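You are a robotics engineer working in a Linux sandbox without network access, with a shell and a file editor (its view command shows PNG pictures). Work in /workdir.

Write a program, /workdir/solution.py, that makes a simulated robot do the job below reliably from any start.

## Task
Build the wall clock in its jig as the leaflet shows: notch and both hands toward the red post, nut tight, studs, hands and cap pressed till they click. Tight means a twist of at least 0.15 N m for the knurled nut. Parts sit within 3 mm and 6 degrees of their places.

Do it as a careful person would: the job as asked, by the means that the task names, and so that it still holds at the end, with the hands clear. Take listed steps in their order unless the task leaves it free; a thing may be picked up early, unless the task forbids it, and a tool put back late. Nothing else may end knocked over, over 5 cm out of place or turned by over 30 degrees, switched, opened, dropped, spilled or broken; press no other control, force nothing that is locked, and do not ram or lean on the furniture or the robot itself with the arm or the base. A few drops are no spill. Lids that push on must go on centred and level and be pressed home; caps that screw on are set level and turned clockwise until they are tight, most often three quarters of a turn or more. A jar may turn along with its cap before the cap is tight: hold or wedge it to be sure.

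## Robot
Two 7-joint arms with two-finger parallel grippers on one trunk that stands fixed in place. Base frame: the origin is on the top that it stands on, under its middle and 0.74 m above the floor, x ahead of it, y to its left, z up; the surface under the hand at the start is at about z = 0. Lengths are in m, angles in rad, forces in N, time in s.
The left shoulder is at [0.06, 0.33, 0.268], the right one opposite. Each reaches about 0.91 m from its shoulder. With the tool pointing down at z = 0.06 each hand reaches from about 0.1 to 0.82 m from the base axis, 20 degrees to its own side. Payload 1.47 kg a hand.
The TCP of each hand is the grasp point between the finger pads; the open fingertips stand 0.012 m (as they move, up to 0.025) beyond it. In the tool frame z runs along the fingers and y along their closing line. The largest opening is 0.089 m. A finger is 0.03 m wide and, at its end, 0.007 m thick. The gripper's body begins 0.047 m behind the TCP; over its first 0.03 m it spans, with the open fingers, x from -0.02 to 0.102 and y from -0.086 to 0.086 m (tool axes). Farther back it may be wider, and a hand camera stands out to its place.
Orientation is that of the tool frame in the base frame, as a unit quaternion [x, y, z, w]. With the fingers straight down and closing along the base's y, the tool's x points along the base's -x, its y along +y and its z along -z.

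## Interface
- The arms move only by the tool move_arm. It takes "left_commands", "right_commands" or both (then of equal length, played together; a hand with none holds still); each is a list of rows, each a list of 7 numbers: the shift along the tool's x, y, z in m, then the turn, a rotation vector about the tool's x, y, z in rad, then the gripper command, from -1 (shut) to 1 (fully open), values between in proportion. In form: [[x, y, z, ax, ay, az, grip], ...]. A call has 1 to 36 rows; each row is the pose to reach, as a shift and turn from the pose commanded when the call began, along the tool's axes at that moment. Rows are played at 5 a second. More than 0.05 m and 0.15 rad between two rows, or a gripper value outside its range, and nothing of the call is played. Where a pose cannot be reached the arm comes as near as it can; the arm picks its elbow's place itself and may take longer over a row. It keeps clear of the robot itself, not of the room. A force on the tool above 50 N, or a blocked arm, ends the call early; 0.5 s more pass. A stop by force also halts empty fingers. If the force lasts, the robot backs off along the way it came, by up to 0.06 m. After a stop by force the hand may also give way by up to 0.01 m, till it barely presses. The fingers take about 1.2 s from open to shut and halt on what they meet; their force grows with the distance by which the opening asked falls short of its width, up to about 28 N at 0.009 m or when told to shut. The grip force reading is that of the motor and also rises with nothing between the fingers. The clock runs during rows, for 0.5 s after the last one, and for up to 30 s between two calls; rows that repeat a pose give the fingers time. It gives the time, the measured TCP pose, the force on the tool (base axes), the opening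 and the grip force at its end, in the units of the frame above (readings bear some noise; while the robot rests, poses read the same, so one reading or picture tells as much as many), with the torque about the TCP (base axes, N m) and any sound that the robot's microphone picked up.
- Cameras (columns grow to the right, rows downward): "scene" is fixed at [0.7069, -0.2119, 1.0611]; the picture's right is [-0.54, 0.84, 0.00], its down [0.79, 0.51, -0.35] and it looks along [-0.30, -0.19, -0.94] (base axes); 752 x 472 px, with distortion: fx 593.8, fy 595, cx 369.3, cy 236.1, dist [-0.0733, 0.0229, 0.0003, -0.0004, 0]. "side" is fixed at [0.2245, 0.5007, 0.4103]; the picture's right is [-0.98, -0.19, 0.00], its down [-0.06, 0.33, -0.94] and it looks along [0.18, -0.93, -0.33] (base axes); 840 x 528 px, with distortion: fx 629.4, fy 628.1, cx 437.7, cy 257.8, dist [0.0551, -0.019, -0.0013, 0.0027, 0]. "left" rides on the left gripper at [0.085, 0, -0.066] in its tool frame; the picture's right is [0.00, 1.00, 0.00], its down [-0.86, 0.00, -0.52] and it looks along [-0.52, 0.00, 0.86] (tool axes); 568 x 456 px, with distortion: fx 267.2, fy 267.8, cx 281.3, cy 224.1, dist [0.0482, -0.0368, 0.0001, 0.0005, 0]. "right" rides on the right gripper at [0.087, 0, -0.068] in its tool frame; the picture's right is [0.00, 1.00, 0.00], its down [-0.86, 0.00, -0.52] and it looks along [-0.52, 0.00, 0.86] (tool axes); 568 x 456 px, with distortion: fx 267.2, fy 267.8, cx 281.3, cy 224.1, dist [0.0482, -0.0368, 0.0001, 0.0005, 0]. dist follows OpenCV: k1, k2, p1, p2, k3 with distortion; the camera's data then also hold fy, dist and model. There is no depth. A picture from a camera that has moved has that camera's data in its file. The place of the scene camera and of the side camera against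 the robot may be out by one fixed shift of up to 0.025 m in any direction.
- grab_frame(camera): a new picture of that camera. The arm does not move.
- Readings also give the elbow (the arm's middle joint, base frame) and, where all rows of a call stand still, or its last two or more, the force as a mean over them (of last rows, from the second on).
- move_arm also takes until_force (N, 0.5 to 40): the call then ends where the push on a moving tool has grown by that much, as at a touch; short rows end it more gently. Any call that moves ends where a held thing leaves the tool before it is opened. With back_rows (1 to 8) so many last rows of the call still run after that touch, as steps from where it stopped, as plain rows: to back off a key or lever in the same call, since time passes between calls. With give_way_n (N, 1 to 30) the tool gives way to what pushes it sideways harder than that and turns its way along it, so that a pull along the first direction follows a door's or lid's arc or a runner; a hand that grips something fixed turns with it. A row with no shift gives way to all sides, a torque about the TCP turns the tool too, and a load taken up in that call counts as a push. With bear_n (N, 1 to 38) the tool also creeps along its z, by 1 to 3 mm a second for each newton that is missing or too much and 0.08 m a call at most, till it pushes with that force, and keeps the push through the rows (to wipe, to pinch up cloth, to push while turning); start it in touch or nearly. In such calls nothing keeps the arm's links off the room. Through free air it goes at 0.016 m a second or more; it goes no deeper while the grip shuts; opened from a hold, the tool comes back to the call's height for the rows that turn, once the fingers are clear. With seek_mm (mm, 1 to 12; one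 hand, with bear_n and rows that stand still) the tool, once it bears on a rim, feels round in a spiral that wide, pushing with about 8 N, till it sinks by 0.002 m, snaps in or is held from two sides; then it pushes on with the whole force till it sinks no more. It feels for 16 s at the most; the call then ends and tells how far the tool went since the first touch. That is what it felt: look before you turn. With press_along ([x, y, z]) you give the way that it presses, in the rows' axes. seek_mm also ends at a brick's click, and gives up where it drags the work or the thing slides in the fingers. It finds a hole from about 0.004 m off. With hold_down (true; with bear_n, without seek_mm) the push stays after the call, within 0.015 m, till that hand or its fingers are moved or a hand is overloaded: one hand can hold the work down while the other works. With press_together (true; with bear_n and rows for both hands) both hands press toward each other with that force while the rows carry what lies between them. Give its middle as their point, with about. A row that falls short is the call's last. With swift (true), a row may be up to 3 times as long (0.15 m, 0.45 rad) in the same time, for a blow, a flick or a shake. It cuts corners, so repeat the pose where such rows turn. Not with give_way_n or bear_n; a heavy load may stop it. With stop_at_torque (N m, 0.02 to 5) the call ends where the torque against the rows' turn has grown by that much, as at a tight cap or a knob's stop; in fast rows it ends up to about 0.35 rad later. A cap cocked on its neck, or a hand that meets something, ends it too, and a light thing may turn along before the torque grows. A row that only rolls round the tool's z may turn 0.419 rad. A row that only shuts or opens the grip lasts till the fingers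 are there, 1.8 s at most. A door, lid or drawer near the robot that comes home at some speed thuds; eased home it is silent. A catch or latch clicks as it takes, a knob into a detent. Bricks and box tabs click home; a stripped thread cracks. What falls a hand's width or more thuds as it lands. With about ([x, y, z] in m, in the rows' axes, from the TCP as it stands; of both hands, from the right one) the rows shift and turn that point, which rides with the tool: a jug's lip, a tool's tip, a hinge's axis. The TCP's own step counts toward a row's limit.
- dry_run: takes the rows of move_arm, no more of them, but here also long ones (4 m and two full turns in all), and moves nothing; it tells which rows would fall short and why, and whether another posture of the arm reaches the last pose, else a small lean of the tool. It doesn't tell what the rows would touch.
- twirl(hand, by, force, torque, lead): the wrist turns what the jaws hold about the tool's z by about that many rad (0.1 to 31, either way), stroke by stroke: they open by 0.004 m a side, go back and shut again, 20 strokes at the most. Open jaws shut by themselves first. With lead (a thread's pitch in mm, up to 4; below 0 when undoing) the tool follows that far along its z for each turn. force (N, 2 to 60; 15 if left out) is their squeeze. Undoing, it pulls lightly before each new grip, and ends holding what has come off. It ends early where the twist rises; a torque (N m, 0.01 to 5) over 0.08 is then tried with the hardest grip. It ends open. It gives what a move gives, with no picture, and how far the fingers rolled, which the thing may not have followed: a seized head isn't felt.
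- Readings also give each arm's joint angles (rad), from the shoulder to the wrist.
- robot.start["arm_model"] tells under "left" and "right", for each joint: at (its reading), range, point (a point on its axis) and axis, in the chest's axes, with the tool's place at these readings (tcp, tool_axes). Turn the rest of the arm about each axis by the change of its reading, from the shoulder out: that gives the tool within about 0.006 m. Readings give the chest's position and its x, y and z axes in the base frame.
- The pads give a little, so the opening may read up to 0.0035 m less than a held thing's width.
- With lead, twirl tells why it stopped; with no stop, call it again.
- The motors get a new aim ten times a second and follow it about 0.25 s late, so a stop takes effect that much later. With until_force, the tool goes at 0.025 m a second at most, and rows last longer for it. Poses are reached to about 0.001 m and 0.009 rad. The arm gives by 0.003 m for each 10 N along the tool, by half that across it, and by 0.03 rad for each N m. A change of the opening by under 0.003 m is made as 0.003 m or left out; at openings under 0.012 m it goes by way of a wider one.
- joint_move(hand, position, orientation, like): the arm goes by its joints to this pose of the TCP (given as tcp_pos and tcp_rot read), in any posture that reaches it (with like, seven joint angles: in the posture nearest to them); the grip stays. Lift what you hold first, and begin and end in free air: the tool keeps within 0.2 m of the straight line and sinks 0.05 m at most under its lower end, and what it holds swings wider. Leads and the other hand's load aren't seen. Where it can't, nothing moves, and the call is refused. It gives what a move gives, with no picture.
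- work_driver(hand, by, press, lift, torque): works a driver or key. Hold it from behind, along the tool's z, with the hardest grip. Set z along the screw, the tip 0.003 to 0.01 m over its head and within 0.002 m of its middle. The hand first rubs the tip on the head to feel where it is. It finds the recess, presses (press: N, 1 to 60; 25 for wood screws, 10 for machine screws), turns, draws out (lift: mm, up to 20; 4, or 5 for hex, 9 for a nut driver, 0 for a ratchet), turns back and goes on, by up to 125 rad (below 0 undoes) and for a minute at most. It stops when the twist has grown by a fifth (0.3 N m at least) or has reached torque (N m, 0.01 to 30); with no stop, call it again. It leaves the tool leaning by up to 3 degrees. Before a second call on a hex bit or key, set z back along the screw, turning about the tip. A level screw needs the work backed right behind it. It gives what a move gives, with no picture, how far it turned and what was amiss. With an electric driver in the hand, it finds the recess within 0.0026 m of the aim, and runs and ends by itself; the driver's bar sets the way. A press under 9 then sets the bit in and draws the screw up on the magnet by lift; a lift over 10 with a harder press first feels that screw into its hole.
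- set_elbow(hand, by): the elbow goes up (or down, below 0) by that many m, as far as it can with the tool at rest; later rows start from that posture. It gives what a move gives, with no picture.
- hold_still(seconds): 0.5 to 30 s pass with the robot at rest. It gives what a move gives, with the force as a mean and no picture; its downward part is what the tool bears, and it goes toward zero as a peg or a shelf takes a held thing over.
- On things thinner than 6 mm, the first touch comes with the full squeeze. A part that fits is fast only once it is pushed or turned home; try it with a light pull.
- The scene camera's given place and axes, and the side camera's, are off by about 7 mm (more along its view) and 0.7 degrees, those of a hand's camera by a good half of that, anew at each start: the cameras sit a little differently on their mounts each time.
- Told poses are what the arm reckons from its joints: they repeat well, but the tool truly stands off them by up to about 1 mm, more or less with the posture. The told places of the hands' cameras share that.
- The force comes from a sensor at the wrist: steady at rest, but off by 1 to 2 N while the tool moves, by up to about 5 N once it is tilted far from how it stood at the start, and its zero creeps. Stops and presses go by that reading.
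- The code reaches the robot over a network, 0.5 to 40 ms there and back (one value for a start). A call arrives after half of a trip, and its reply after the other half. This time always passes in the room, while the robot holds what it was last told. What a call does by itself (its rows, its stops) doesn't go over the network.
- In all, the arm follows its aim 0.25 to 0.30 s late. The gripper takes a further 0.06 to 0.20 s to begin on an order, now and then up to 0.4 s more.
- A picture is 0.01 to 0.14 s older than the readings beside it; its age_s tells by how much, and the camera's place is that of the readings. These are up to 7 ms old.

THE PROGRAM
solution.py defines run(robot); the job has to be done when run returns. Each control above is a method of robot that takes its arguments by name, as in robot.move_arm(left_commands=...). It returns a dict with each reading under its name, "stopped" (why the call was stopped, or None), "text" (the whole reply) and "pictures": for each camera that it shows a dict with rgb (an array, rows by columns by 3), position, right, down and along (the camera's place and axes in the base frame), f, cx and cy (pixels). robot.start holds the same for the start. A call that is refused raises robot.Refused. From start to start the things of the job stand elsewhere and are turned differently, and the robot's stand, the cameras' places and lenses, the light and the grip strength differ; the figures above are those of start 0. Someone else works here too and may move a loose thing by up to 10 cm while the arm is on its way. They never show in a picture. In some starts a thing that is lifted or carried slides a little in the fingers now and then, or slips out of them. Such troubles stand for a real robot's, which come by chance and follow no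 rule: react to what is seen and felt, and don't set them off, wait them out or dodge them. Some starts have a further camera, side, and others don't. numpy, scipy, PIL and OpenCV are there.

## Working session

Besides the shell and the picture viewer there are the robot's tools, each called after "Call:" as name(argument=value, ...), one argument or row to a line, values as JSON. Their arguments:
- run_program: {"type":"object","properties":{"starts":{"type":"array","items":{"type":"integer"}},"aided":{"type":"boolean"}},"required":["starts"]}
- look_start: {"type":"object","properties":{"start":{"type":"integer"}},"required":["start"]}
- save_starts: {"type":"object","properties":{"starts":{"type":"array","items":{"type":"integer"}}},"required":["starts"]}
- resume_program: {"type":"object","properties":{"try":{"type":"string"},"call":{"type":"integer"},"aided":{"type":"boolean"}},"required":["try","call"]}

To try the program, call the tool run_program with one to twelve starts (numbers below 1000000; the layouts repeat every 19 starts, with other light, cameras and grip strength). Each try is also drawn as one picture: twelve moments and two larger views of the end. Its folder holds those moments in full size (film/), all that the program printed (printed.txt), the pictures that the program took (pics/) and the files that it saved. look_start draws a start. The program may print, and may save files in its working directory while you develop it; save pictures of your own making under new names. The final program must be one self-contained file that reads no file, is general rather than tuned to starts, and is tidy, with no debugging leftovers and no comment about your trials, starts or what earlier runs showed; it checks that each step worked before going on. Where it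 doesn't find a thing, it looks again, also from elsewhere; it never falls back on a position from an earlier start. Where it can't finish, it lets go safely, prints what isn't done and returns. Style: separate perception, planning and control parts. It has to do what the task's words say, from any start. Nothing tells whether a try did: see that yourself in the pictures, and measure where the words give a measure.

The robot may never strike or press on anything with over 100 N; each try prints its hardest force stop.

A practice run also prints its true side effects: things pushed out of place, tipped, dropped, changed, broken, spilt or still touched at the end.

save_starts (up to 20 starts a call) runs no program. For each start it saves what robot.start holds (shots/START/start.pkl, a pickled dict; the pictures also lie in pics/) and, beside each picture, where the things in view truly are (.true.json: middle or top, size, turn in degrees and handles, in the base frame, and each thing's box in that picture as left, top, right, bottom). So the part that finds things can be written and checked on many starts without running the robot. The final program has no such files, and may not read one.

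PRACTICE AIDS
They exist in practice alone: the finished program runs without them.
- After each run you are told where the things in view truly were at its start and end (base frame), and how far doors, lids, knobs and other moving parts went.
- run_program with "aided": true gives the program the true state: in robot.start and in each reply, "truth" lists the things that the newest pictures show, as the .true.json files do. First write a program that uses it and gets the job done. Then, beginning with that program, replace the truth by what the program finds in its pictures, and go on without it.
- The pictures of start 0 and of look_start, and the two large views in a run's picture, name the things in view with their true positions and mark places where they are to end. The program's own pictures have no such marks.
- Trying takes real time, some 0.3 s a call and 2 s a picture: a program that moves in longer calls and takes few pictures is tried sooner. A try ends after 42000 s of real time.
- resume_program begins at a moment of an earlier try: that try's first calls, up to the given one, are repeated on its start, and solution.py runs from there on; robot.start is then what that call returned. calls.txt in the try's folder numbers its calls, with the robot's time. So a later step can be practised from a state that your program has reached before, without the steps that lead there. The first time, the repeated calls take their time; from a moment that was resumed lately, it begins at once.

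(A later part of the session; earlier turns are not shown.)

```bash
cd /workdir; cat src/45_rig.py src/47_scout.py
```

```text
class Rig:
    """The working arm with its camera and its load, moving among the things on the bench."""

    SIGHTING_OFFSETS = [(-0.05, 0, 0), (-0.03, 0.04, 0), (-0.03, -0.04, 0), (0, 0.045, 0), (0, -0.045, 0), (0, 0, -0.01)]

    def __init__(self, arm, bench):
        self.arm, self.bench = arm, bench
        self.mount = np.eye(4)
        self.load = None
        self.dropped = None  # what has slipped out, and where
        self.snaps_at_take = 0
        self.misses = []  # the grasps in which the fingers have failed to get a thing

    @property
    def load_pose(self):
        return self.arm.pose @ self.load.held

    @property
    def has_taken(self):
        """Whether the last grasp has lifted its thing, even if that has since slipped out."""
        return self.load is not None or self.dropped is not None

    def balls(self, opening=None):
        balls = gripper_balls(self.arm.opening if opening is None else opening)
        return balls if self.load is None else np.r_[balls, self.load.balls()]

    def rate(self, chains, margin=0.004, opening=None, solids=None):
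        """For each chain of poses, the cost of passing it, and the postures along it."""
        solids = self.bench.obstacles() if solids is None else solids
        if not len(chains):
            return np.zeros(0), []
        rated = self.arm.planner.postures(chains, self.balls(opening), solids, self.arm.posture, margin, 0.1 if self.load else 0.03)
        return np.array([cost for cost, _ in rated]), [postures for _, postures in rated]

    def travel(self, posture, pose, roam):
        """Goes through free air to a pose, in this posture, and tells whether it got there."""
        arm = self.arm
        for _ in range(2):
            route = arm.planner.path(arm.posture, posture, self.balls(), self.bench.obstacles(), bool(self.load), roam)
            if route is None:
                log('no path', roam)  #DBG
                return False
            arrived = arm.follow(route, pose)
            self.check_load()
            if arm.reply["stopped"]:
                self.bench.surprises.append(Ball(arm.pose[:3, 3] + 0.05 * unit((pose - arm.pose)[:3, 3]), 0.03))
                raise Trouble("the arm ran into something")
            if arrived:
                return True
        return False

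    def go(self, chains, margin=0.004, bias=0.0, opening=None, solids=None, roam=True):
        """Goes to the start of the best chain of poses that the arm can pass, and tells which it is, or None.

        It makes a detour only if it can't get to any of the best in a plain way."""
        costs, postures = self.rate(chains, margin, opening, solids)
        best = list(np.argsort(costs + bias)[:min(4, np.isfinite(costs).sum())])
        for roaming, index in list(itertools.product(sorted({False, roam}), best)):
            if index in best and self.travel(postures[index][0], chains[index][0], roaming):
                if len(chains[index]) == 1 or self.arm.can_pass(chains[index][1:]):
                    return index
                best.remove(index)
        log('NO WAY', len(chains), np.isfinite(costs).sum())  #DBG
        return None

    def reach(self, chains, place_name, **options):
        index = self.go(chains, **options)
        if index is None:
            raise Trouble(f"the arm found no way to {place_name}")
        return index

    def rise(self, height):
        """Lifts the tool until the fingertips stand at least at this height."""
        missing = height - lowest_corner(self.arm.aim)
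        if missing > 0.002:
            self.arm.shift(missing * Z, stride=0.02)

    # Looking

    def view(self, name='v'):
        self.arm.wait(0.5)
        view = View(self.arm.picture(), self.mount, self.arm.pose, self.arm.opening)
        _snap(self, name)  #DBG
        return view

    def arm_solids(self):
        """The whole arm as it stands, for the pictures of a fixed camera."""
        centres, radii = self.arm.kinematics.balls(self.arm.posture, gripper_balls(self.arm.opening)[-23:])
        return self.arm.planner.own_base + self.bench.other_arm + [Ball(*ball) for ball in zip(centres[0], radii)]

    def screens(self, but=None):
        """What may hide a thing from the hand camera."""
        return self.bench.room()[1:4] + self.bench.things(but) + self.bench.other_arm + self.arm.planner.own_base

    def look_at(self, target, distance, azimuths=ALL_ROUND, elevations=(1.3,), name='v'):
        """A view of a target from one of these directions, earlier elevations preferred, or None."""
        screens = [solid for solid in self.screens() if solid.distance(target) > 0.0045]
        for farther, lower in ((0.0, 0.0), (0.05, 0.2), (0.1, 0.2)):
            options = [(viewpoint(target, distance + farther, azimuth, elevation - lower), 0.4 * rank)
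                       for rank, elevation in enumerate(elevations) for azimuth in azimuths]
            options = [option for option in options if not hidden(screens, place(option[0], CAMERA_PLACE), target[None], 0.004)[0]]
            if self.go([[pose] for pose, _ in options], 0.008, np.array([bias for _, bias in options])) is not None:
                return self.view(name)
        return None

    def look_twice(self, target, distance, elevations, name='v'):
        """Views of a target from two sides, as far as the arm gets there."""
        first = self.look_at(target, distance, ALL_ROUND, elevations, name)
        if first is None:
            return []
        second = self.look_at(target, distance, other_sides(first, target), elevations, name)
        return [first] if second is None else [first, second]

    # Taking and setting down

    def approach(self, grasps, but, margin, bias=0.0):
        """Brings the open hand over the best of the grasps. Gives its index and two views of the part, or None."""
        solids = self.bench.obstacles(but)
        costs = np.array([grasp.cost + 3 * sum(map(grasp.likeness, self.misses)) for grasp in grasps]) + bias
        for opening in {grasp.width + grasp.gap for grasp in grasps}:
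            group = [index for index, grasp in enumerate(grasps) if grasp.width + grasp.gap == opening]
            costs[group] += self.rate([grasps[index].chain() for index in group], margin, opening, solids)[0]
        for index in np.argsort(costs)[:min(3, np.isfinite(costs).sum())]:
            grasp = grasps[index]
            self.arm.set_opening(grasp.width + grasp.gap)
            chains = [[grasp.back(0.025 + 0.03 * share) @ make_pose(share * np.array(offset)) for share in (1, 0.8, 0.6, 0.4, 0.2)]
                      + grasp.chain() for offset in self.SIGHTING_OFFSETS]
            if self.go(chains, margin, 0.3 * np.arange(len(chains)), grasp.width + grasp.gap, solids) is not None:
                aside = self.view('aside')
                if not self.arm.move(grasp.back(0.025), until_force=6):
                    raise Trouble("the hand met something on its way to a part")
                return index, [aside, self.view('hover')]
        return None

    def take(self, grasp, thing, pose, squeeze=0.0):
        """Lowers the hand into a grasp, shuts it to the opening `squeeze` and lifts the thing that lies at the pose."""
        arm, way, surface = self.arm, grasp.way, grasp.spare is not None
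        self.misses.append(grasp)
        arm.settle(grasp.back(0.015), -0.005 * way, 0.0004)
        touched = arm.touch((0.02 if surface else 0.015) * way, 2.5 if surface else 4, 0.002)
        short = (grasp.tool[:3, 3] - arm.pose[:3, 3]) @ way
        log('  take: touched', touched, 'short', mm(short))  #DBG
        if short > 0.0025:
            arm.move(grasp.back(0.04))
            raise Trouble(f"the fingers met something above the {thing.name}")
        if surface and (grasp.spare or not touched):
            arm.shift(-(grasp.spare if touched else 0.005) * way)
        for _ in range(3):
            arm.set_opening(squeeze)
            if not arm.reply["stopped"]:
                break
            arm.set_opening(grasp.width + grasp.gap)
        arm.wait(0.5)
        origin, caught = arm.pose, -0.0035 < arm.opening - grasp.width < 0.0025
        if caught:
            arm.lost_load = False
            self.misses.pop()
            self.load, self.snaps_at_take = Load(thing, squared(inverse(origin) @ pose), arm.opening, origin), arm.snaps
            log('  held', mm((inverse(origin) @ pose)[:3, 3]), mm(arm.opening))  #DBG
        else:
            arm.set_opening(grasp.width + grasp.gap)
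        arm.move(grasp.back(0.035), stride=0.012)
        if not caught:
            raise Trouble(f"the fingers missed the {thing.name}")
        self.check_load()

    def check_load(self):
        """Raises Trouble if what the hand held has left it, or has turned in it."""
        arm, load = self.arm, self.load
        if load is None or (arm.opening > load.width - 0.0017 and not arm.lost_load):
            return
        arm.wait(1.5)
        arm.lost_load = False
        if arm.opening > arm.asked_opening + 0.003:
            load.width = arm.opening
            raise Trouble(f"the {load.thing.name} turned in the fingers")
        self.dropped, self.load = (load.thing, self.load_pose[:3, 3]), None
        raise Trouble(f"the {load.thing.name} slipped out of the fingers")

    def release(self, gap=0.008):
        width, self.load = self.load.width, None
        self.arm.set_opening(width + gap)
        self.arm.lost_load = False

    def set_down(self, tools, solids=None, bias=0.0):
        """Puts the load down with the tool at the best of these poses, and tells where it then lies."""
        chains = [[tool @ make_pose(-0.04 * Z), shifted(tool, 0.006 * Z)] for tool in tools]
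        tool = tools[self.reach(chains, "a place to set its load down", margin=0.0, bias=bias, solids=solids)]
        self.arm.move(shifted(tool, 0.008 * Z), until_force=5)
        self.arm.touch(-0.011 * Z, 2.5)
        self.check_load()
        pose = self.load_pose
        self.release()
        self.arm.move(self.arm.aim @ make_pose(-0.04 * Z))
        return pose

    # Fitting

    def insert(self, seat, search, start, force=2.5, seek=False, tries=9):
        """Lowers the load from the height `start` to its seat, trying offsets until it has passed all barriers."""
        arm, offset = self.arm, np.zeros(3)
        for _ in range(tries):
            above = seat @ flat_pose(*offset, start - seat[2, 3])
            arm.settle(above @ inverse(self.load.held), 0.004 * Z, about=self.load.held[:3, 3])
            self.check_load()
            landed = inverse(seat) @ self.load_pose
            for _ in range(3):
                touched = arm.touch((seat[2, 3] - 0.002 - self.load_pose[2, 3]) * Z, force)
                height = self.load_pose[2, 3]
                if not touched or height < seat[2, 3] + 0.008 or search.explains(height):
                    break
            log('  insert', self.load.thing.name, 'offset', mm(landed[:2, 3]), round(np.degrees(yaw_of(landed)), 2), 'stop', mm(height), touched)  #DBG
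            if seek and not search.is_through(height + 0.0013):
                arm.seek()
                log('  seek', mm((inverse(seat) @ self.load_pose)[:2, 3]), mm(self.load_pose[2, 3]))  #DBG
            self.check_load()
            if search.is_through(self.load_pose[2, 3]) and np.linalg.norm((self.load_pose - seat)[:2, 3]) < 0.0045:
                return
            if 'peek' in _LOG: _LOG['peek']('stopped')  #DBG
            offset = search.stopped((*landed[:2, 3], yaw_of(landed)), height)
            arm.shift((start - self.load_pose[2, 3]) * Z, stride=0.005)
        raise Trouble(f"the {self.load.thing.name} did not go on")

    def press_home(self, tools, opening, point, share):
        """Presses with the fingertips, which touch at each of these tool poses.

        The push acts on the line that lies by `share` of the way from the tool's axis to the point. Tells whether something clicked."""
        arm, snaps = self.arm, self.arm.snaps
        arm.set_opening(opening)
        nearest = min(tools, key=lambda tool: np.linalg.norm(turn_of(inverse(tool) @ arm.aim)))
        step = inverse(nearest) @ arm.aim
        if np.linalg.norm(step[:2, 3]) > 0.005 or np.linalg.norm(turn_of(step)) > 0.3:
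            chains = [[shifted(tool, 0.035 * Z), shifted(tool, 0.016 * Z)] for tool in tools]
            nearest = tools[self.reach(chains, "a part that is to be pressed", margin=0.001)]
        arm.settle(shifted(nearest, 0.014 * Z), 0.005 * Z, 0.0004)
        unloaded = arm.wrench
        for _ in range(2):
            touched = arm.touch((nearest[2, 3] - 0.004 - arm.aim[2, 3]) * Z, 2.5)
            if not touched or arm.pose[2, 3] < nearest[2, 3] + 0.003:
                break
        log('  press from', mm(arm.pose[:3, 3] - nearest[:3, 3]), touched)  #DBG
        if touched:
            arm.press(unloaded, 0.006, share * place(inverse(nearest), point)[1])
        arm.move(shifted(nearest, 0.03 * Z))
        return arm.snaps > snaps


class Scout:
    """Takes the hand camera where it is needed to find and measure things, and enters them on the bench's map."""

    def __init__(self, rig):
        self.rig, self.bench = rig, rig.bench
        self.missing = [STUD_BODY] * 4 + [NUT_BODY, CAP_BODY]  # loose parts that have yet to be found
        self.scene_mount, self.scene_quality = None, 0.45

    def calibrate(self):
        """Measures the jig and, with it, how the hand camera sits on its mount. Gives the views that it took."""
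        rig, bench, views = self.rig, self.bench, []
        overview = rig.look_at(place(bench.jig, (0.02, 0, 0.11)), 0.24, elevations=(1.4, 1.2), name='over')
        if overview is not None:
            turns = np.radians(np.arange(-15, 16, 1.5))
            bench.jig = search([overview], JIG_MARKS, (-0.07, -0.07), (0.07, 0.07), turns, bench.jig, 0.003)[0][1]
        first = yaw_of(rig.arm.pose)
        for quarter in range(4):
            azimuths = first + quarter * np.pi / 2 + np.array([0.0, -0.3, 0.3])
            target = place(bench.jig, (0.012, 0.012, 0.068)) + (0.045 - 0.03 * quarter) * heading(azimuths[0] + np.pi / 2)
            views.append(rig.look_at(target, 0.19, azimuths, (1.3, 1.05) if quarter % 2 else (0.95, 1.2), name='jig'))
        views = [view for view in views if view is not None]
        if len(views) >= 3:
            guess = best_turn(views, jig_outline(), bench.jig, np.radians(np.arange(-21, 22, 3)), 27, jig_solids)
            if self.adopt_calibration(*calibrate(views, guess)):
                return views
        raise Trouble("the jig could not be measured")

    def adopt_calibration(self, mount, jig, support):
        log('calib', mm(mount[:3, 3]), np.degrees(turn_of(mount)), mm(jig[:3, 3]), np.degrees(yaw_of(jig)), support)  #DBG
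        if support > 0.7:
            self.rig.mount, self.bench.jig, self.bench.shaft = mount, jig, jig
        return support > 0.7

    def survey(self, views=(), low=Bench.AREA_LOW, high=Bench.AREA_HIGH, sweep=0):
        """Adds views from above until the open spots of a part of the work area have been seen twice.

        Each later sweep looks from other sides and from lower down."""
        bench, rig, views = self.bench, self.rig, list(views)
        solids = rig.screens() + ([leaflet_solid(bench.jig @ flat_pose(0.25, 0))] if bench.leaflet is None else [])
        spots = bench.surface(0.025, low, high, sweep == 2).reshape(-1, 3) + 0.012 * Z
        spots = spots[distance_to(solids, spots) > 0.005]
        targets = [np.linspace(start + 0.13, end - 0.13, int((end - start) / 0.18) + 1) for start, end in zip(low, high)]
        poses = [viewpoint(place(bench.jig, target), 0.3 - 0.04 * min(sweep, 1), azimuth + 0.4 * sweep, (1.4, 1.05, 0.8)[sweep % 3])
                 for azimuth in np.arange(6) * np.pi / 3 for target in lattice(*targets, 0.0)]
        poses = [pose for pose, cost in zip(poses, rig.rate([[pose] for pose in poses], 0.015)[0]) if cost < 1.8]

        def covered(view):
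            return view.sees(spots, solids, 0.004) & (np.linalg.norm(spots - view.eye, axis=1) < 0.42)

        example = views[0] if views else rig.view()
        covers = [covered(example.moved_to(pose)) for pose in poses]
        seen = sum(covered(view) * 1 for view in views) + np.zeros(len(spots))
        for _ in range(10):
            gains = np.array([np.mean(cover * np.select([seen == 0, seen == 1], [1.0, 0.4])) for cover in covers])
            if gains.max(initial=0) < 0.02:
                break
            picks = np.argsort(-gains)[:8]
            index = rig.go([[poses[pick]] for pick in picks], 0.015, -4 * gains[picks] / gains.max(), roam=False)
            if index is not None:
                views.append(rig.view('survey'))
                seen += covers[picks[index]]
                log('survey', gains[picks[index]], np.mean(seen == 0), np.mean(seen == 1))  #DBG
            for pick in sorted(picks if index is None else picks[[index]], reverse=True):
                del poses[pick], covers[pick]
        return views

    def take_stock(self, views):
        """Finds the leaflet, the parts board, the face and the loose parts."""
        bench = self.bench
        for sweep in range(3):
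            views = self.survey(views if sweep == 0 else (), sweep=sweep)
            if sweep == 0 and not self.adopt_calibration(*calibrate(views, bench.jig, (4, 0))):
                views = [view.remounted(self.rig.mount) for view in views]
            if bench.leaflet is None:
                leaflet, support = find_leaflet(views, bench.jig, jig_solids(bench.jig))
                log('leaflet', mm(place(inverse(bench.jig), leaflet[:3, 3])), support)  #DBG
                bench.leaflet = leaflet if support > 0.3 else None
            if bench.board is None:
                self.enter_board(views)
            if bench.face is None:
                self.enter_face(views)
            if bench.board is not None and bench.face is not None:
                self.enter_items(views, bench.surface(0.002))
                if not self.missing or sweep > 0:
                    return
        raise Trouble("the parts board or the clock face was not found")

    def enter_board(self, views):
        bench = self.bench
        board, support = find_board(views, bench.jig, Bench.AREA_LOW, Bench.AREA_HIGH, jig_solids(bench.jig))
        log('board', mm(place(inverse(bench.jig), board[:3, 3])), support)  #DBG
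        if support > 0.45 and bench.board is None:
            bench.board, bench.waiting = board, {part: board @ flat_pose(*part.slot, RIDGE_TOP) for part in BOARD_PARTS}
        elif support > 0.45:
            slab, shift = board_solids(bench.board)[0], board @ inverse(bench.board)
            bench.waiting = {part: shift @ pose if slab.distance(pose[:3, 3]) < 0.01 else pose for part, pose in bench.waiting.items()}
            bench.board = board

    def enter_face(self, views):
        bench = self.bench
        face, support = find_face(views, bench.jig, Bench.AREA_LOW, Bench.AREA_HIGH, jig_solids(bench.jig))
        log('face', mm(place(inverse(bench.jig), face[:3, 3])), np.degrees(yaw_of(inverse(bench.jig) @ face)), support)  #DBG
        if support > 0.55:
            bench.face = face
            bench.stand = face[:2, 3] if bench.stand is None else bench.stand

    def enter_items(self, views, grid):
        for item in find_items(views, grid, self.rig.screens(), self.missing, self.bench.loose):
            self.bench.loose.append(item)
            self.missing.remove(item.body)
        log('missing', [body.name for body in self.missing])  #DBG

    def enter_part(self, views, grid, part):
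        """Looks closely at the spots at which the views may show a flat part."""
        bench = self.bench
        solids = self.rig.screens(bench.board) + [item.ball for item in bench.loose]
        for guess in match_part(views, grid, solids, part)[:3]:
            middle = place(guess, part.middle)
            views, corner = self.rig.look_twice(middle, 0.17, (1.25, 1.05), name='stray'), place(inverse(bench.jig), middle)[:2] - 0.06
            closer = match_part(views, bench.surface(0.001, corner, corner + 0.12, middle[2] < POST_TOP), solids, part)
            pose, support = locate_part(views, (closer + [guess])[0], self.rig.screens(), part)
            log('stray', part.name, mm(place(inverse(bench.jig), pose[:3, 3])), pose[:3, 2], support)  #DBG
            _tell(self.rig, part, pose)  #DBG
            if support > 0.55 and len(views) == 2:
                bench.waiting[part] = bench.resting(part, pose)
                return

    def look_for(self, thing, near=None):
        """Searches for a loose or a flat part, first round the point where it was last seen and then everywhere."""
        areas = [(Bench.AREA_LOW, Bench.AREA_HIGH, sweep) for sweep in range(3)]
        if near is not None:
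            middle = place(inverse(self.bench.jig), near)[:2]
            areas = [(middle - 0.135, middle + 0.135, sweep) for sweep in range(3)] + areas
        count = self.missing.count(thing)
        for low, high, sweep in areas:
            views, grid = self.survey((), low, high, sweep), self.bench.surface(0.002, low, high, sweep == 2)
            if isinstance(thing, Body):
                self.enter_items(views, grid)
            else:
                self.enter_part(views, grid, thing)
            if self.missing.count(thing) < count or thing in self.bench.waiting:
                return
        raise Trouble(f"a {thing.name} was not found")

    def track(self, part):
        """Finds a flat part that is not where it was: the whole board may have been moved, or the part alone."""
        last = self.bench.waiting[part][:3, 3]
        self.enter_board(self.survey())
        if np.linalg.norm(self.bench.waiting[part][:3, 3] - last) < 0.004:
            del self.bench.waiting[part]
            self.look_for(part, last)

    def lose(self, item):
        self.bench.loose.remove(item)
        self.missing.append(item.body)

    def inspect(self, item):
        """Measures a loose part from close by and tells whether it is still there."""
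        views = self.rig.look_twice(item.centre, 0.15, (1.1, 1.35, 0.8), name='inspect')
        if not views:
            return True
        level, solids = self.bench.level_under(item), self.rig.screens() + self.bench.neighbours(item)
        pose, mismatch = locate_body(views, item.body, item.centre, level, solids, item.pose)
        if item.body is CAP_BODY and abs(pose[2, 2]) < 0.7:  # its hole shows only from the end
            azimuths = np.arctan2(pose[1, 2], pose[0, 2]) + np.add.outer((0, np.pi), (0, -0.3, 0.3)).ravel()
            views += filter(None, [self.rig.look_at(item.centre, 0.15, azimuths, (0.8,), name='inspect')])
            pose, mismatch = locate_cap(views, item.centre, level, solids)
        log('inspect', item.body.name, len(views), mm(place(pose, item.body.middle) - item.centre), pose[:3, 2], mismatch)  #DBG
        _tell(self.rig, item.body, pose)  #DBG
        if mismatch < MISMATCH_LIMIT:
            item.pose = pose
        return mismatch < MISMATCH_LIMIT

    def measure_face(self):
        """Measures the face on its stand from close by; if it is not where it was, searches for it."""
        bench = self.bench
        for sweep in range(3):
            views = self.rig.look_twice(bench.face[:3, 3] + 0.006 * Z, 0.21, (1.3, 1.1), name='face')
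            solids = self.rig.screens(bench.face)
            disc, _ = best_fit(views, disc_outline(), [bench.face], (0.01, 0.01, 0.001, 1e-6, 1e-6, 1e-6), solids)
            face, support = fit_face(views, turn_to_notch(views, disc, solids), solids)
            log('face', mm(place(inverse(bench.jig), face[:3, 3])), np.degrees(turn_of(inverse(bench.jig) @ face)), support)  #DBG
            _tell(self.rig, 'face', face)  #DBG
            if support > 0.6:
                bench.face = flat_pose(*face[:2, 3], yaw_of(face), face[2, 3])
                return
            self.enter_face(self.survey(sweep=sweep))
        raise Trouble("the clock face was not found on its stand")

    def measure_dial(self, views):
        """Measures the face in the jig and tells the share of its edges that was found."""
        bench = self.bench
        guess = shifted(bench.face_seat, FACE_THICKNESS * Z) if bench.dial is None else bench.dial
        solids = bench.fittings + jig_solids(bench.jig)[3:5] + ([Ball(self.rig.load_pose[:3, 3], 0.013)] if self.rig.load else [])
        dial, support = fit_face(views, guess, solids, (0.002, 0.002, 0.002, 0.005, 0.005, 0.01), 4)
        log('dial', mm(place(inverse(bench.jig), dial[:3, 3])), np.degrees(turn_of(inverse(bench.jig) @ dial)), support)  #DBG
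        return dial, support

    def sight_shaft(self, stack):
        """Measures the shaft, on which the parts stand as high as `stack`, and gives the views that it took."""
        bench = self.bench
        views = self.rig.look_twice(bench.shaft[:3, 3] + (SHAFT_TIP + 0.003) * Z, 0.135, (1.0, 1.2, 0.85), name='shaft')
        if stack < SHAFT_TIP - 0.008:
            shaft, support = locate_shaft(views, bench.shaft, stack, [])
            log('shaft', mm(place(inverse(bench.jig), shaft[:3, 3])), support, len(views))  #DBG
            if support > 0.5 and len(views) == 2 and np.linalg.norm((shaft - bench.jig)[:2, 3]) < 0.003:
                bench.shaft = flat_pose(*shaft[:2, 3], yaw_of(bench.jig))
        return views

    def measure_seated(self, part):
        """How a part on the shaft lies relative to its seat, and the share of its edges that was found."""
        views, seat = self.sight_shaft(part.seat + part.height + 0.001), self.bench.seat(part)
        spreads = (0.001, 0.001, 0.002, 1e-6, *((0.05, 0.08) if part.blade else (1e-6, 1e-6)))
        pose, support = fit_outline(views, part_outline(part), seat, jig_solids(self.bench.shaft)[3:4], spreads, 4)
        log('seated', part.name, mm(place(inverse(seat), pose[:3, 3])), np.degrees(turn_of(inverse(seat) @ pose)), support)  #DBG
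        _tell(self.rig, part, seat)  #DBG
        return inverse(seat) @ pose, support

    def align_scene_camera(self):
        """Corrects the fixed camera's place by the jig, if it now sees the jig better than before."""
        view, jig = View(self.rig.arm.picture("scene")), self.bench.jig
        _snap(self.rig, 'scene')  #DBG
        solids = jig_solids(jig) + self.rig.arm_solids()
        seen, support = fit_outline([view], jig_outline(), jig, solids, (0.02, 0.02, 0.015, 1e-6, 1e-6, 0.015), 24)
        quality = support * np.mean(view.sees(place(jig, ring(0.06, POST_TOP)), self.rig.arm_solids()))
        log('scene', mm((seen - jig)[:3, 3]), np.degrees(yaw_of(inverse(jig) @ seen)), support, quality)  #DBG
        if quality > self.scene_quality:
            self.scene_mount, self.scene_quality = inverse(view.told) @ jig @ inverse(seen) @ view.told, quality

    def sight_held_face(self):
        """Corrects the face's pose in the fingers if the fixed camera shows that it has slid."""
        rig = self.rig
        if self.scene_mount is None:
            return
        rig.arm.wait(0.5)
        view, expected = View(rig.arm.picture("scene"), self.scene_mount), rig.load_pose @ make_pose(FACE_THICKNESS * Z)
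        _snap(self.rig, 'heldface')  #DBG
        face, support = fit_face([view], expected, rig.arm_solids(), (0.005, 0.005, 1e-6, 1e-6, 1e-6, 0.05), 6)
        slide = inverse(expected) @ face
        log('held face', mm(slide[:3, 3]), np.degrees(yaw_of(slide)), support, 'at', mm(place(inverse(self.bench.jig), face[:3, 3])))  #DBG
        _tell(self.rig, 'face', expected)  #DBG
        if support > 0.6 and np.linalg.norm(slide[:2, 3]) + 0.1 * abs(yaw_of(slide)) > 0.002:
            rig.load.held = rig.load.held @ slide

    def sight_held_hand(self):
        """Corrects the turn of a clock hand in the fingers, and tells whether its blade showed clearly."""
        rig, view = self.rig, self.rig.view('held')
        part, expected, spreads = rig.load.thing, rig.load_pose, (0.002, 0.0005, 0.001, 0.01, 0.03, 0.03)
        fits = [fit_outline([view], part_outline(part), expected @ flat_pose(0, 0, turn), (), spreads, 3, margin=0.0)
                for turn in np.radians(np.arange(-15, 16, 3))]
        pose, support = max(fits, key=lambda fit: fit[1])
        log('in hand', part.name, np.degrees(turn_of(inverse(expected) @ pose)), np.round([fit[1] for fit in fits], 2))  #DBG
        _tell(rig, part, expected)  #DBG
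        clear = support > max(0.6, min(fit[1] for fit in fits) + 0.15)
        if clear:
            rig.load.held = rig.load.held @ flat_pose(0, 0, yaw_of(inverse(expected) @ pose))
        return clear

    def sees_stud(self, index):
        """Whether a stud stands in this hole; where one view leaves doubt, it looks again from another side."""
        head, pose = Body("head", STUD_BODY.pieces[:1]), shifted(self.bench.hole(index), 0.001 * Z)
        azimuths, seen = ALL_ROUND, False
        for _ in range(3):
            view = self.rig.look_at(place(pose, head.middle), 0.14, azimuths, (1.1, 1.3), name='stud')
            if view is None:
                break
            patch = Patch(view, head, place(pose, head.middle), [])
            if patch.usable:
                fitted, mismatch = fit_body([patch], head, pose, (0.0003, 0.0003, 0.0005, 0.02, 0.02))
                log('stud', index, mm((fitted - pose)[:3, 3]), mismatch)  #DBG
                _tell(self.rig, STUD_BODY, pose)  #DBG
                if mismatch < 0.15 and np.linalg.norm((fitted - pose)[:3, 3]) < 0.0035:
                    return True
                seen = True
            azimuths = other_sides(view, pose[:3, 3])
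        return not seen
```

```bash
cd /workdir; cat src/40_control.py src/32_bench.py src/60_debug.py; cat dev/build.py dev/ed.py dev/sum.sh dev/seg.sh
```

```text
# ======================================================================================================================
# Control
# ======================================================================================================================

class Arm:
    """Moves one arm and keeps its latest readings."""

    HARDEST_PRESS = 45

    def __init__(self, robot, side):
        self.robot, self.side = robot, side
        self.reply = robot.start
        self.kinematics = Kinematics(robot.start, side)
        self.planner = Planner(self.kinematics)
        self.aim = self.pose
        self.grip = self.grip_for(self.opening)
        self.snaps = 0  # how many have been heard
        self.lost_load = False

    @property
    def pose(self):
        return make_pose(self.reading("tcp_pos"), Rotation.from_quat(self.reading("tcp_rot")).as_matrix())

    @property
    def posture(self):
        return self.reading("joint angles")

    @property
    def opening(self):
        return float(self.reading("gripper_width"))

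    @property
    def asked_opening(self):
        return (self.grip + 1) / 2 * FULL_OPENING

    @property
    def wrench(self):
        return np.r_[self.reading("wrist_force"), self.reading("wrist_torque")]

    def reading(self, name):
        return np.array(self.reply[f"{self.side}_{name}"], float)

    @staticmethod
    def grip_for(opening):
        return float(np.clip(2 * opening / FULL_OPENING - 1, -1, 1))

    def call(self, control, aim, **arguments):
        """Runs a control and keeps track of the commanded pose, from which the next rows count."""
        _LOG['calls'] += 1  #DBG
        self.reply = getattr(self.robot, control)(**arguments)
        _LOG['t'] = self.reply['t']  #DBG
        self.snaps += "snap" in str(self.reply.get("heard"))
        self.lost_load |= "left the tool" in str(self.reply["stopped"])
        miss = np.eye(4) if aim is None else inverse(aim) @ self.pose
        off_course = np.linalg.norm(miss[:3, 3]) > 0.0016 or np.linalg.norm(turn_of(miss)) > 0.02
        self.aim = self.pose if aim is None or off_course else aim
        log('   ', control, {k: v for k, v in arguments.items() if 'commands' not in k and k not in ('position', 'orientation', 'like', 'hand')} or '', 'p', mm(self.pose[:3, 3]), 'OFF %s %.3f' % (mm(miss[:3, 3]), np.linalg.norm(turn_of(miss))) if off_course else '', 'F', self.wrench[:3], 'w', mm(self.opening), ' | '.join(l for l in self.reply['text'].split('\n') if not l.startswith(('t:', 'left_', 'right_', 'chest')) and 'joints allow' not in l))  #DBG
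        if 'hook' in _LOG: _LOG['hook'](self)  #DBG
        return self.reply

    def rows(self, poses):
        steps = inverse(self.aim) @ np.array(poses)
        return {f"{self.side}_commands": [[*map(float, step[:3, 3]), *map(float, turn_of(step)), self.grip] for step in steps]}

    def play(self, poses, **options):
        """Passes the poses, one a row."""
        return self.call("move_arm", poses[-1], **self.rows(poses), **options)

    def can_pass(self, poses):
        """Whether the robot itself expects to get through these poses from where it stands."""
        _LOG['calls'] += 1  #DBG
        text = self.robot.dry_run(**self.rows(poses))["text"]
        if "would fall short" in text: log('DRY', text[text.find('would fall'):][:200])  #DBG
        return "would fall short" not in text

    def line(self, target, stride=0.03, swing=0.12, about=(0, 0, 0)):
        """Poses that lead from the commanded pose to the target while the tool's point `about` goes straight."""
        start, end = self.aim @ make_pose(about), target @ make_pose(about)
        step = inverse(start) @ end
        shift, turn = step[:3, 3], turn_of(step)
        count = int(np.ceil(max(np.linalg.norm(shift) / stride, np.linalg.norm(turn) / swing, 1)))
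        count = max(min(count, 34), int(np.linalg.norm(shift) / 0.04) + 1, int(np.linalg.norm(turn) / 0.13) + 1)
        return [start @ make_pose(shift * share, turn * share) @ make_pose(-np.array(about))
                for share in np.arange(1, count + 1) / count]

    def move(self, target, stride=0.03, swing=0.12, about=(0, 0, 0), rest=0, **options):
        """Goes straight to the target pose and tells whether it got there."""
        poses = self.line(target, stride, swing, about)
        reply = self.play(poses + poses[-1:] * rest, **options)
        return not reply["stopped"] and np.linalg.norm(self.pose[:3, 3] - target[:3, 3]) < 0.003

    def shift(self, shift, **options):
        return self.move(shifted(self.aim, shift), **options)

    def settle(self, target, away, tolerance=0.00025, about=(0, 0, 0)):
        """Comes up to the target from `away` again and again until the tool's point `about` lands squarely on it."""
        axis, wanted = unit(away), place(target, about)
        aim = target
        for attempt in range(8):
            self.play(self.line(shifted(aim, away)) + [aim, aim])
            miss = place(self.pose, about) - wanted
            across = miss - axis * (miss @ axis)
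            if np.linalg.norm(across) < tolerance * (1 + attempt / 6) or self.lost_load:
                break
            aim = shifted(aim, -across * (0.8 if np.linalg.norm(across) > 0.0006 else 0.35))
        return miss

    def touch(self, shift, force=3.0, stride=0.001):
        """Feels along the shift and tells whether it met something."""
        target = shifted(self.aim, shift)
        start = self.aim
        touched = bool(self.play(self.line(target, stride), until_force=force)["stopped"])
        if touched:
            way = unit(shift)
            self.aim = shifted(start, way * ((self.pose[:3, 3] - start[:3, 3]) @ way))
        return touched

    def press(self, unloaded, depth, off_centre=0.0):
        """Bears down from a touch, step by step and without sideways load, until something snaps; then eases off.

        With `off_centre` the push is shared between the open fingers so that it acts that far along the tool's y."""
        start, snaps, load = self.aim, self.snaps, np.zeros(6)
        compliance = self.kinematics.compliance(self.posture)
        lever, hinge = start[:3, :3] @ (0, off_centre, fingertip(self.opening)), start[:3, 0]
        for _ in range(20):
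            push = min(4.0, self.HARDEST_PRESS + 1 - load[2]) * Z - load[:3] * (0.7, 0.7, 0)
            imbalance = (load[3:] - np.cross(lever, load[:3])) @ hinge if off_centre else 0.0
            give = compliance @ np.r_[push, np.cross(lever, push) - imbalance * hinge]
            aim = shifted(turned(self.aim, self.aim[:3, 3], -give[3:]), -give[:3])
            reply = self.play([aim] * 3)
            load = self.wrench - unloaded
            log('  press', load, mm(self.pose[:3, 3] - start[:3, 3]), self.snaps > snaps, 'at', mm((load[3:] - np.cross(lever, load[:3])) @ hinge / max(load[2], 1)), 'turn', np.degrees(turn_of(inverse(start) @ self.pose)).round(2))  #DBG
            if reply["stopped"]:
                break
            self.aim = aim
            if self.snaps > snaps or load[2] > self.HARDEST_PRESS or start[2, 3] - self.pose[2, 3] > depth:
                break
        self.move(start, stride=0.005, swing=0.01)

    def seek(self):
        """Lets the tool feel round for a hole on whose rim its load stands."""
        self.play([self.aim] * 3, bear_n=5, seek_mm=3, press_along=[*map(float, -self.aim[2, :3])])
        self.aim = self.pose

    def set_opening(self, opening):
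        self.grip = self.grip_for(opening)
        self.play([self.aim])

    def wait(self, seconds=0.6):
        self.call("hold_still", self.aim, seconds=seconds)

    def follow(self, route, target):
        """Passes the postures of a route by joint moves and ends at the target pose; a refused leg is halved."""
        stops = []
        for first, last in zip(route, route[1:]):
            ends = self.kinematics.forward(np.linspace(first, last, 5))[:, :3, 3]
            length = np.linalg.norm(np.diff(ends, axis=0), axis=1).sum()
            sag = min(ends[0, 2], ends[-1, 2]) - ends[:, 2].min()
            count = int(max(length / 0.4, np.abs(last - first)[:6].max() / 1.3, min(sag / 0.02, 2))) + 1
            stops += list(np.linspace(first, last, count + 1)[1:])
        for _ in range(len(stops) + 30):
            pose = self.kinematics.forward(stops[0])[0] if len(stops) > 1 else target
            try:
                self.call("joint_move", pose, hand=self.side, position=[*map(float, pose[:3, 3])],
                          orientation=[*map(float, Rotation.from_matrix(pose[:3, :3]).as_quat())],
                          like=[*map(float, stops[0])])
            except self.robot.Refused as refusal:
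                log('refused', refusal, self.posture, stops[0])  #DBG
                if np.abs(stops[0] - self.posture).max() < 0.15:
                    return False
                stops.insert(0, (stops[0] + self.posture) / 2)
                continue
            stray = np.abs(self.posture - stops.pop(0)).max()
            if stray > 0.25: log('POSTURE differs', stray, self.posture)  #DBG
            if self.reply["stopped"] or (stops and stray > 0.6):
                return False
            if not stops:
                return True
        return False

    def picture(self, camera=None):
        camera = camera or self.side
        _LOG['calls'] += 1  #DBG
        self.grabbed = self.robot.grab_frame(camera=camera)  #DBG
        return self.grabbed["pictures"][camera]  #DBG
        return self.robot.grab_frame(camera=camera)["pictures"][camera]


def viewpoint(target, distance, azimuth, elevation):
    """The tool pose from which the hand camera sees a target, well clear of the fingers in the picture."""
    tool = hand_down(np.zeros(3), azimuth, np.pi / 2 - elevation - CAMERA_SLANT + 0.21)
    eye = target + distance * (heading(azimuth) * np.cos(elevation) + Z * np.sin(elevation))
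    return shifted(tool, eye - place(tool, CAMERA_PLACE))


def other_sides(view, target):
    """Azimuths from which a target looks clearly different than it does in a view."""
    away = view.eye - target
    return np.arctan2(away[1], away[0]) + np.array([1.0, -1.0, 1.5, -1.5, 2.1, -2.1])


def gripper_solids(tools, opening):
    """The spheres of the gripper, at these poses, that come near the bench top."""
    balls = gripper_balls(opening)
    return [Ball(centre, radius) for tool in tools for centre, radius in zip(place(tool, balls[:, :3]), balls[:, 3])
            if centre[2] - radius < 0.04]


def leaflet_solid(leaflet, spare=0.0):
    length = LEAFLET_TOP * np.hypot(1, LEAFLET_SLOPE)
    return Box.spanning(leaflet @ make_pose(turn=np.arctan(LEAFLET_SLOPE) * Y),
                        (-0.003, -LEAFLET_HALF_WIDTH - 0.005 - spare, 0), (0.2, LEAFLET_HALF_WIDTH + 0.005 + spare, length + 0.01))


class Bench:
    """What is known of the things on the bench. The work area is laid out in the jig's frame."""

    AREA_LOW, AREA_HIGH = (-0.31, -0.58), (0.31, 0.4)

    def __init__(self, jig):
        self.jig = self.shaft = jig
        self.board = self.leaflet = self.stand = None
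        self.face = None  # while it lies on its stand
        self.dial = None  # the face once it is in the jig
        self.stack = []  # the parts that are on the shaft
        self.studs = []  # the holes that have a stud in them
        self.waiting = {}  # poses of the parts that came on the board
        self.loose = []
        self.reserved = []  # space that loose parts have to stay out of
        self.other_arm = []
        self.surprises = []  # where the arm has met something that is not on the map

    @property
    def face_seat(self):
        """The pose of the face's underside with its hole on the shaft and its notch round the red post."""
        toward = place(self.jig, (*RED_POST, 0)) - self.shaft[:3, 3]
        return flat_pose(*self.shaft[:2, 3], np.arctan2(toward[1], toward[0]), FACE.seat)

    def hole(self, index, turn=0.0):
        """The pose of a stud in a hole; its x points outward, and then turned by `turn`."""
        return self.dial @ make_pose(STUD_HOLES[index]) @ flat_pose(0, 0, index * np.pi / 2 + turn)

    @property
    def open_holes(self):
        return [index for index in range(len(STUD_HOLES)) if index not in self.studs]

    def seat(self, part):
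        return shifted(self.shaft, part.seat * Z)

    @property
    def fittings(self):
        """The solids of what has been mounted above the face."""
        solids = [solid for part in self.stack if part.seat > FACE.seat for solid in part_solids(part, self.seat(part))]
        top = FACE.seat + FACE_THICKNESS + STUD_BODY.height + 0.001
        return solids + [Column(self.hole(index)[:2, 3], STUD_BODY.width / 2, FACE.seat, top) for index in self.studs]

    def room(self):
        """The bench top, the robot's trunk, and the space round the work area, which is taken to be occupied."""
        return [Box.spanning(np.eye(4), (-2, -2, -1), (2, 2, 0)),
                Box.spanning(make_pose(0.11 * Z, -POLE_LEAN * Y), (-0.024, -0.024, 0), (0.024, 0.024, 1)),
                Column(np.zeros(2), 0.052, 0, 0.085),
                Box.spanning(np.eye(4), (-0.13, -0.032, 0.08), (0.072, 0.032, 0.112)),
                Box.spanning(np.eye(4), (-0.5, -0.15, 0.7), (-0.03, 0.15, 2)),
                Box.spanning(self.jig, (0.46, -2, 0), (1, 2, 2)), Box.spanning(self.jig, (-1, -2, 0), (1, -1.17, 2)),
                Box.spanning(self.jig, (-0.1, 0.42, 0), (1, 2, 0.06)), Box.spanning(self.jig, (-0.12, 0.58, 0), (1, 2, 0.3))]

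    def things(self, but=None):
        """The things of the job, apart from the loose parts."""
        solids = jig_solids(self.jig) + self.fittings
        solids += [solid for part, pose in self.waiting.items() if part is not but for solid in part_solids(part, pose)]
        if self.board is not None and self.board is not but:
            solids += board_solids(self.board)
        if self.leaflet is not None:
            solids.append(leaflet_solid(self.leaflet))
        if self.stand is not None:
            solids.append(Column(self.stand, STAND_RADIUS, 0, STAND_TOP + 0.006 * (self.face is None)))
        for face in (self.face, self.dial):
            if face is not None and face is not but:
                solids.append(Column(face[:2, 3], FACE_RADIUS, face[2, 3] - FACE_THICKNESS, face[2, 3]))
        return solids

    def obstacles(self, but=None):
        solids = self.room() + self.things(but) + self.other_arm + self.surprises
        solids += [item.ball for item in self.loose if item is not but]
        if self.leaflet is None:
            solids.append(leaflet_solid(self.jig @ flat_pose(0.12, 0), 0.15))
        if self.board is None or self.stand is None:
            solids.append(Box.spanning(self.jig, (*self.AREA_LOW, 0), (*self.AREA_HIGH, 0.05)))
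        return solids

    def level(self, points, under_face=False):
        """The height of the surface on which a loose part would lie at these points."""
        points = np.asarray(points, float)
        level = np.zeros(points.shape[:-1])
        for solid in jig_solids(self.jig)[:1] + (board_solids(self.board)[:1] if self.board is not None else []):
            inside = solid.distance(points * (1, 1, 0) + solid.pose[2, 3] * Z) < 0
            level = np.where(inside, 2 * solid.half[2], level)
        if self.dial is None or under_face:
            return level
        return np.where(np.linalg.norm((points - self.dial[:3, 3])[..., :2], axis=-1) < FACE_RADIUS, self.dial[2, 3], level)

    def resting(self, part, pose):
        """The measured pose of a flat part, made level if it nearly is, and brought down onto what bears it."""
        if pose[2, 2] > np.cos(0.06 if part.blade else 0.12):
            pose = flat_pose(*pose[:2, 3], yaw_of(pose), place(pose, part.middle)[2] - part.height / 2)
        gap = distance_to(self.room()[:1] + self.things(part), place(pose, part.corners)).min()
        return shifted(pose, -np.clip(gap, -0.003, 0.003) * Z)

    def level_under(self, item):
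        """The height of the surface that a loose part rests on, which may be a higher one than that under its middle."""
        points = item.centre + np.array([(0, 0, 0), *ring(0.004, 0)])
        levels = np.r_[self.level(points), self.level(points, under_face=True)]
        return float(levels[np.argmin(np.abs(levels - item.body.underside(item.pose)))])

    def neighbours(self, item):
        return [other.ball for other in self.loose if other is not item]

    def readiness(self, item):
        """Parts that lie on the face are to be taken first, then those that have been tried least and have most room."""
        return (item.centre[2] > POST_TOP) * 2.5 - item.attempts + float(distance_to(self.neighbours(item) + self.things(), item.centre))

    def crowding(self, tools, opening):
        """How many loose parts the gripper would run into at these poses."""
        solids = gripper_solids(tools, opening)
        return sum(distance_to(solids, item.centre) < item.body.reach + 0.003 for item in self.loose)

    def reserve(self, passes):
        self.reserved = [ball for tool, opening in passes for ball in gripper_solids([tool], opening)]

    def surface(self, cell, low=AREA_LOW, high=AREA_HIGH, under_face=False):
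        """A grid of points on the surfaces of a part of the work area."""
        steps = [np.arange(start, end, cell) for start, end in zip(low, high)]
        grid = place(self.jig, np.stack(np.meshgrid(*steps, [0.0], indexing="ij"), -1)[:, :, 0])
        grid[..., 2] = self.level(grid, under_face)
        return grid

    def in_the_way(self, item):
        """Whether a loose part lies where the face would hinder its pick, or where the hand has to pass."""
        room = 0.17 if item.body is STUD_BODY else 0.135
        return (np.linalg.norm((item.centre - self.jig[:3, 3])[:2]) < room
                or distance_to(self.reserved, item.centre) < item.body.reach + 0.006)

    def free_spots(self, near, shoulder):
        """Open spots on the bench top, within easy reach, at which to put a loose part down; the nearest first."""
        spots = self.surface(0.02, (-0.24, -0.52), (0.3, 0.36)).reshape(-1, 3)
        solids = self.obstacles()[1:] + [Column(shoulder, 0.068, 0, 1)]
        reach = np.linalg.norm((spots - shoulder)[:, :2], axis=1)
        spots = spots[(distance_to(solids + self.reserved, spots + 0.008 * Z) > 0.042) & (distance_to(solids, spots + 0.17 * Z) > 0.11)
                      & (np.linalg.norm(spots - self.jig[:3, 3], axis=1) > 0.19) & (reach > 0.27) & (reach < 0.72)]
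        return spots[np.argsort(np.linalg.norm(spots - near, axis=1))]


def _snap(rig, name):  #DBG
    a = rig.arm; r = a.grabbed; cam = next(iter(r['pictures'])); _LOG['truth'] = r.get('truth')  #DBG
    ld = rig.load  #DBG
    pickle.dump({'pic': dict(r['pictures'][cam]), 'tool': a.pose if cam == a.side else None, 'tool_': a.pose, 'w': a.opening, 'truth': r.get('truth'), 'q': a.posture, 'mount': rig.mount if cam == a.side else np.eye(4), 'jig': rig.bench.jig, 'shaft': rig.bench.shaft, 'load': ld and (ld.thing.name, ld.held)}, open('%04d_%s.pkl' % (_LOG['calls'], name), 'wb'))  #DBG
_NAMES = {'hanger': ('steel hanger', (.021, 0, .001)), 'rubber washer': ('rubber washer', (0, 0, .0015)), 'brass washer': ('brass washer', (0, 0, .001)), 'nut': ('knurled nut', (0, 0, .0045)), 'hour hand': ('short hour hand', (.018, 0, .0035)), 'minute hand': ('long minute hand', (.028, 0, .0035)), 'cap': ('white cap', (0, 0, .0055)), 'stud': ('hour stud', (0, 0, .002)), 'face': ('poured clock face', (0, 0, -.003)), 'clock face': ('poured clock face', (0, 0, .003))}  #DBG
def _tell(rig, thing, pose):  #DBG
    name, off = _NAMES[getattr(thing, 'name', thing)]; c = place(pose, off)  #DBG
    ts = [t for t in _LOG.get('truth') or [] if t['name'] == name]  #DBG
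    if not ts: return log('    TRUTH', name, 'not shown') if _LOG.get('truth') is not None else None  #DBG
    t = min(ts, key=lambda t: np.linalg.norm(t['centre'] - c)); d = np.array(t['centre']) - c  #DBG
    log('    TRUTH', name, 'minus expected: tool', mm(d @ rig.arm.pose[:3, :3]).round(1), 'jig', mm(d @ rig.bench.jig[:3, :3]).round(1), 'yaw', round(np.degrees(wrap(np.radians(t['yaw'] + 90) - yaw_of(pose)))), 'tilt', t['tilt'], round(np.degrees(np.arccos(np.clip(pose[2, 2], -1, 1)))), t['foot_top_z'])  #DBG
def _watch_over(job):  #DBG
    def hook(a):  #DBG
        if a is not job.arm: return  #DBG
        c, r = a.kinematics.balls(a.posture, np.zeros((0, 4))); b = job.bench; s = b.room() + b.things()  #DBG
        g = np.array([x.distance(c[0]) - r for x in s]); i, j = np.unravel_index(g.argmin(), g.shape)  #DBG
        if g.min() < 0.004: log('LINK CLOSE', mm(g.min()), 'solid', i, 'ball', j, a.posture)  #DBG
    def peek(name):  #DBG
        job.arm.picture('scene' if job.rig.load and job.rig.load.thing is FACE else None); _snap(job.rig, name)  #DBG
        if job.rig.load: _tell(job.rig, job.rig.load.thing, job.rig.load_pose)  #DBG
    _LOG['hook'] = hook; _LOG['peek'] = peek  #DBG
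def _save(job, number, name):  #DBG
    log('STEP', number, name)  #DBG
    names = {id(v): k for k, v in globals().items() if isinstance(v, (Part, Body)) or (isinstance(v, type) and v.__module__ == Job.__module__)}  #DBG
    names[id(job.robot)] = 'robot'  #DBG
    class P(pickle.Pickler):  #DBG
        def persistent_id(s, o): return names.get(id(o))  #DBG
    if job.arm is None: return  #DBG
    reply = job.arm.reply; job.arm.grabbed = None; job.arm.reply = {k: v for k, v in reply.items() if k != 'pictures'}  #DBG
    with open('state_%02d.pk' % number, 'wb') as f: P(f).dump((job, number, _LOG['calls']))  #DBG
def _restore(robot, path):  #DBG
    class U(pickle.Unpickler):  #DBG
        def persistent_load(s, k): return robot if k == 'robot' else globals()[k]  #DBG
    job, _LOG['from'], _LOG['calls'] = U(open(path, 'rb')).load(); _watch_over(job); job.arm.planner = Planner(job.arm.kinematics); job.bench.__dict__.setdefault('surprises', [])  #DBG
    job.__dict__.setdefault('faults', []); job.rig.__dict__.setdefault('misses', [])  #DBG
    return job  #DBG
def run(robot):  #DBG
    _watch(2400)  #DBG
    try:  #DBG
        job = _restore(robot, RESUME) if 'RESUME' in globals() else Job(robot)  #DBG
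        for shortfall in job.build(): print('Not done:', shortfall); log('NOT DONE', shortfall)  #DBG
        log('END'); job.arm.picture('scene'); _snap(job.rig, 'end')  #DBG
    except BaseException: log(traceback.format_exc()); print('EXC')  #DBG
import sys, glob, re
args=sys.argv[1:]
final='final' in args
extra=[a for a in args if a.endswith('.py')]
text=''.join(open(f).read() for f in sorted(glob.glob('/workdir/src/*.py')))
for e in extra: text+='\n'+open(e).read()
if final:
    text=''.join(l for l in text.splitlines(True) if '#DBG' not in l).rstrip()+'\n'
open('/workdir/solution.py' if 'lib' not in args else '/workdir/dev/sol.py','w').write(text)
if not extra and not final: open('/workdir/dev/sol.py','w').write(text)
compile(text,'solution','exec')
def sub(p,*pairs):
    s=open('/workdir/src/'+p).read()
    for a,b in zip(pairs[::2],pairs[1::2]):
        assert s.count(a)==1,(p,a,s.count(a)); s=s.replace(a,b)
    open('/workdir/src/'+p,'w').write(s)
#!/bin/bash
# sum.sh run... : troubles and key results
for r in "$@"; do r=${r#runs/}; echo "== $r $(tail -n 1 runs/$r/log.txt | cut -c1-40)"; grep -E "RAISED|SKIPPED|UNCL|DROPPED|NO WAY [1-9]|no path True|LINK CLOSE|POSTURE|DRY|Error|NOT DONE|WATCHDOG|leant|heard: (thud|crack)" runs/$r/log.txt | sed -E 's/^\[([0-9]+) [0-9]+ [0-9]+\] */\1 /; s/ +/ /g; s/([0-9]\.[0-9]{3})[0-9]+/\1/g' | cut -c1-${W:-130}
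echo -n "steps: "; grep STEP runs/$r/log.txt | sed -E 's/^\[([0-9]+) .*STEP ([0-9]+).*/\2:\1/' | tr '\n' ' '; echo
echo -n "snaps: "; grep -E "  press \[.* True at" runs/$r/log.txt | sed -E 's/.*press \[ *[-0-9.]+ +[-0-9.]+ +([-0-9.]+).*True at ([-0-9]+).*/\1(\2)/' | tr '\n' ' '; echo
echo -n "inserts: "; grep -E "  insert|  seek" runs/$r/log.txt | awk '{printf "%s ", ($4=="seek")? "S" : substr($5,1,2)}'; echo; done
#!/bin/bash
# seg.sh run from to [all]: log lines between call numbers
awk -v a=$2 -v b=$3 '{n=substr($1,2)+0} n>=a && n<=b' runs/$1/log.txt | { if [ -z "$4" ]; then grep -v -E '^\[[0-9 ]+\]     (move_arm|joint_move|hold_still)|  press \[|survey 0'; else cat; fi; } | sed -E 's/^\[([0-9]+) [0-9]+ [0-9]+\] */\1 /; s/ +/ /g; s/([0-9]\.[0-9]{3})[0-9]+/\1/g; s/; the commanded pose.*//; s/the force on the tool changed by as much as was asked/touch/; s/minus expected: //' | cut -c1-${W:-170}
```

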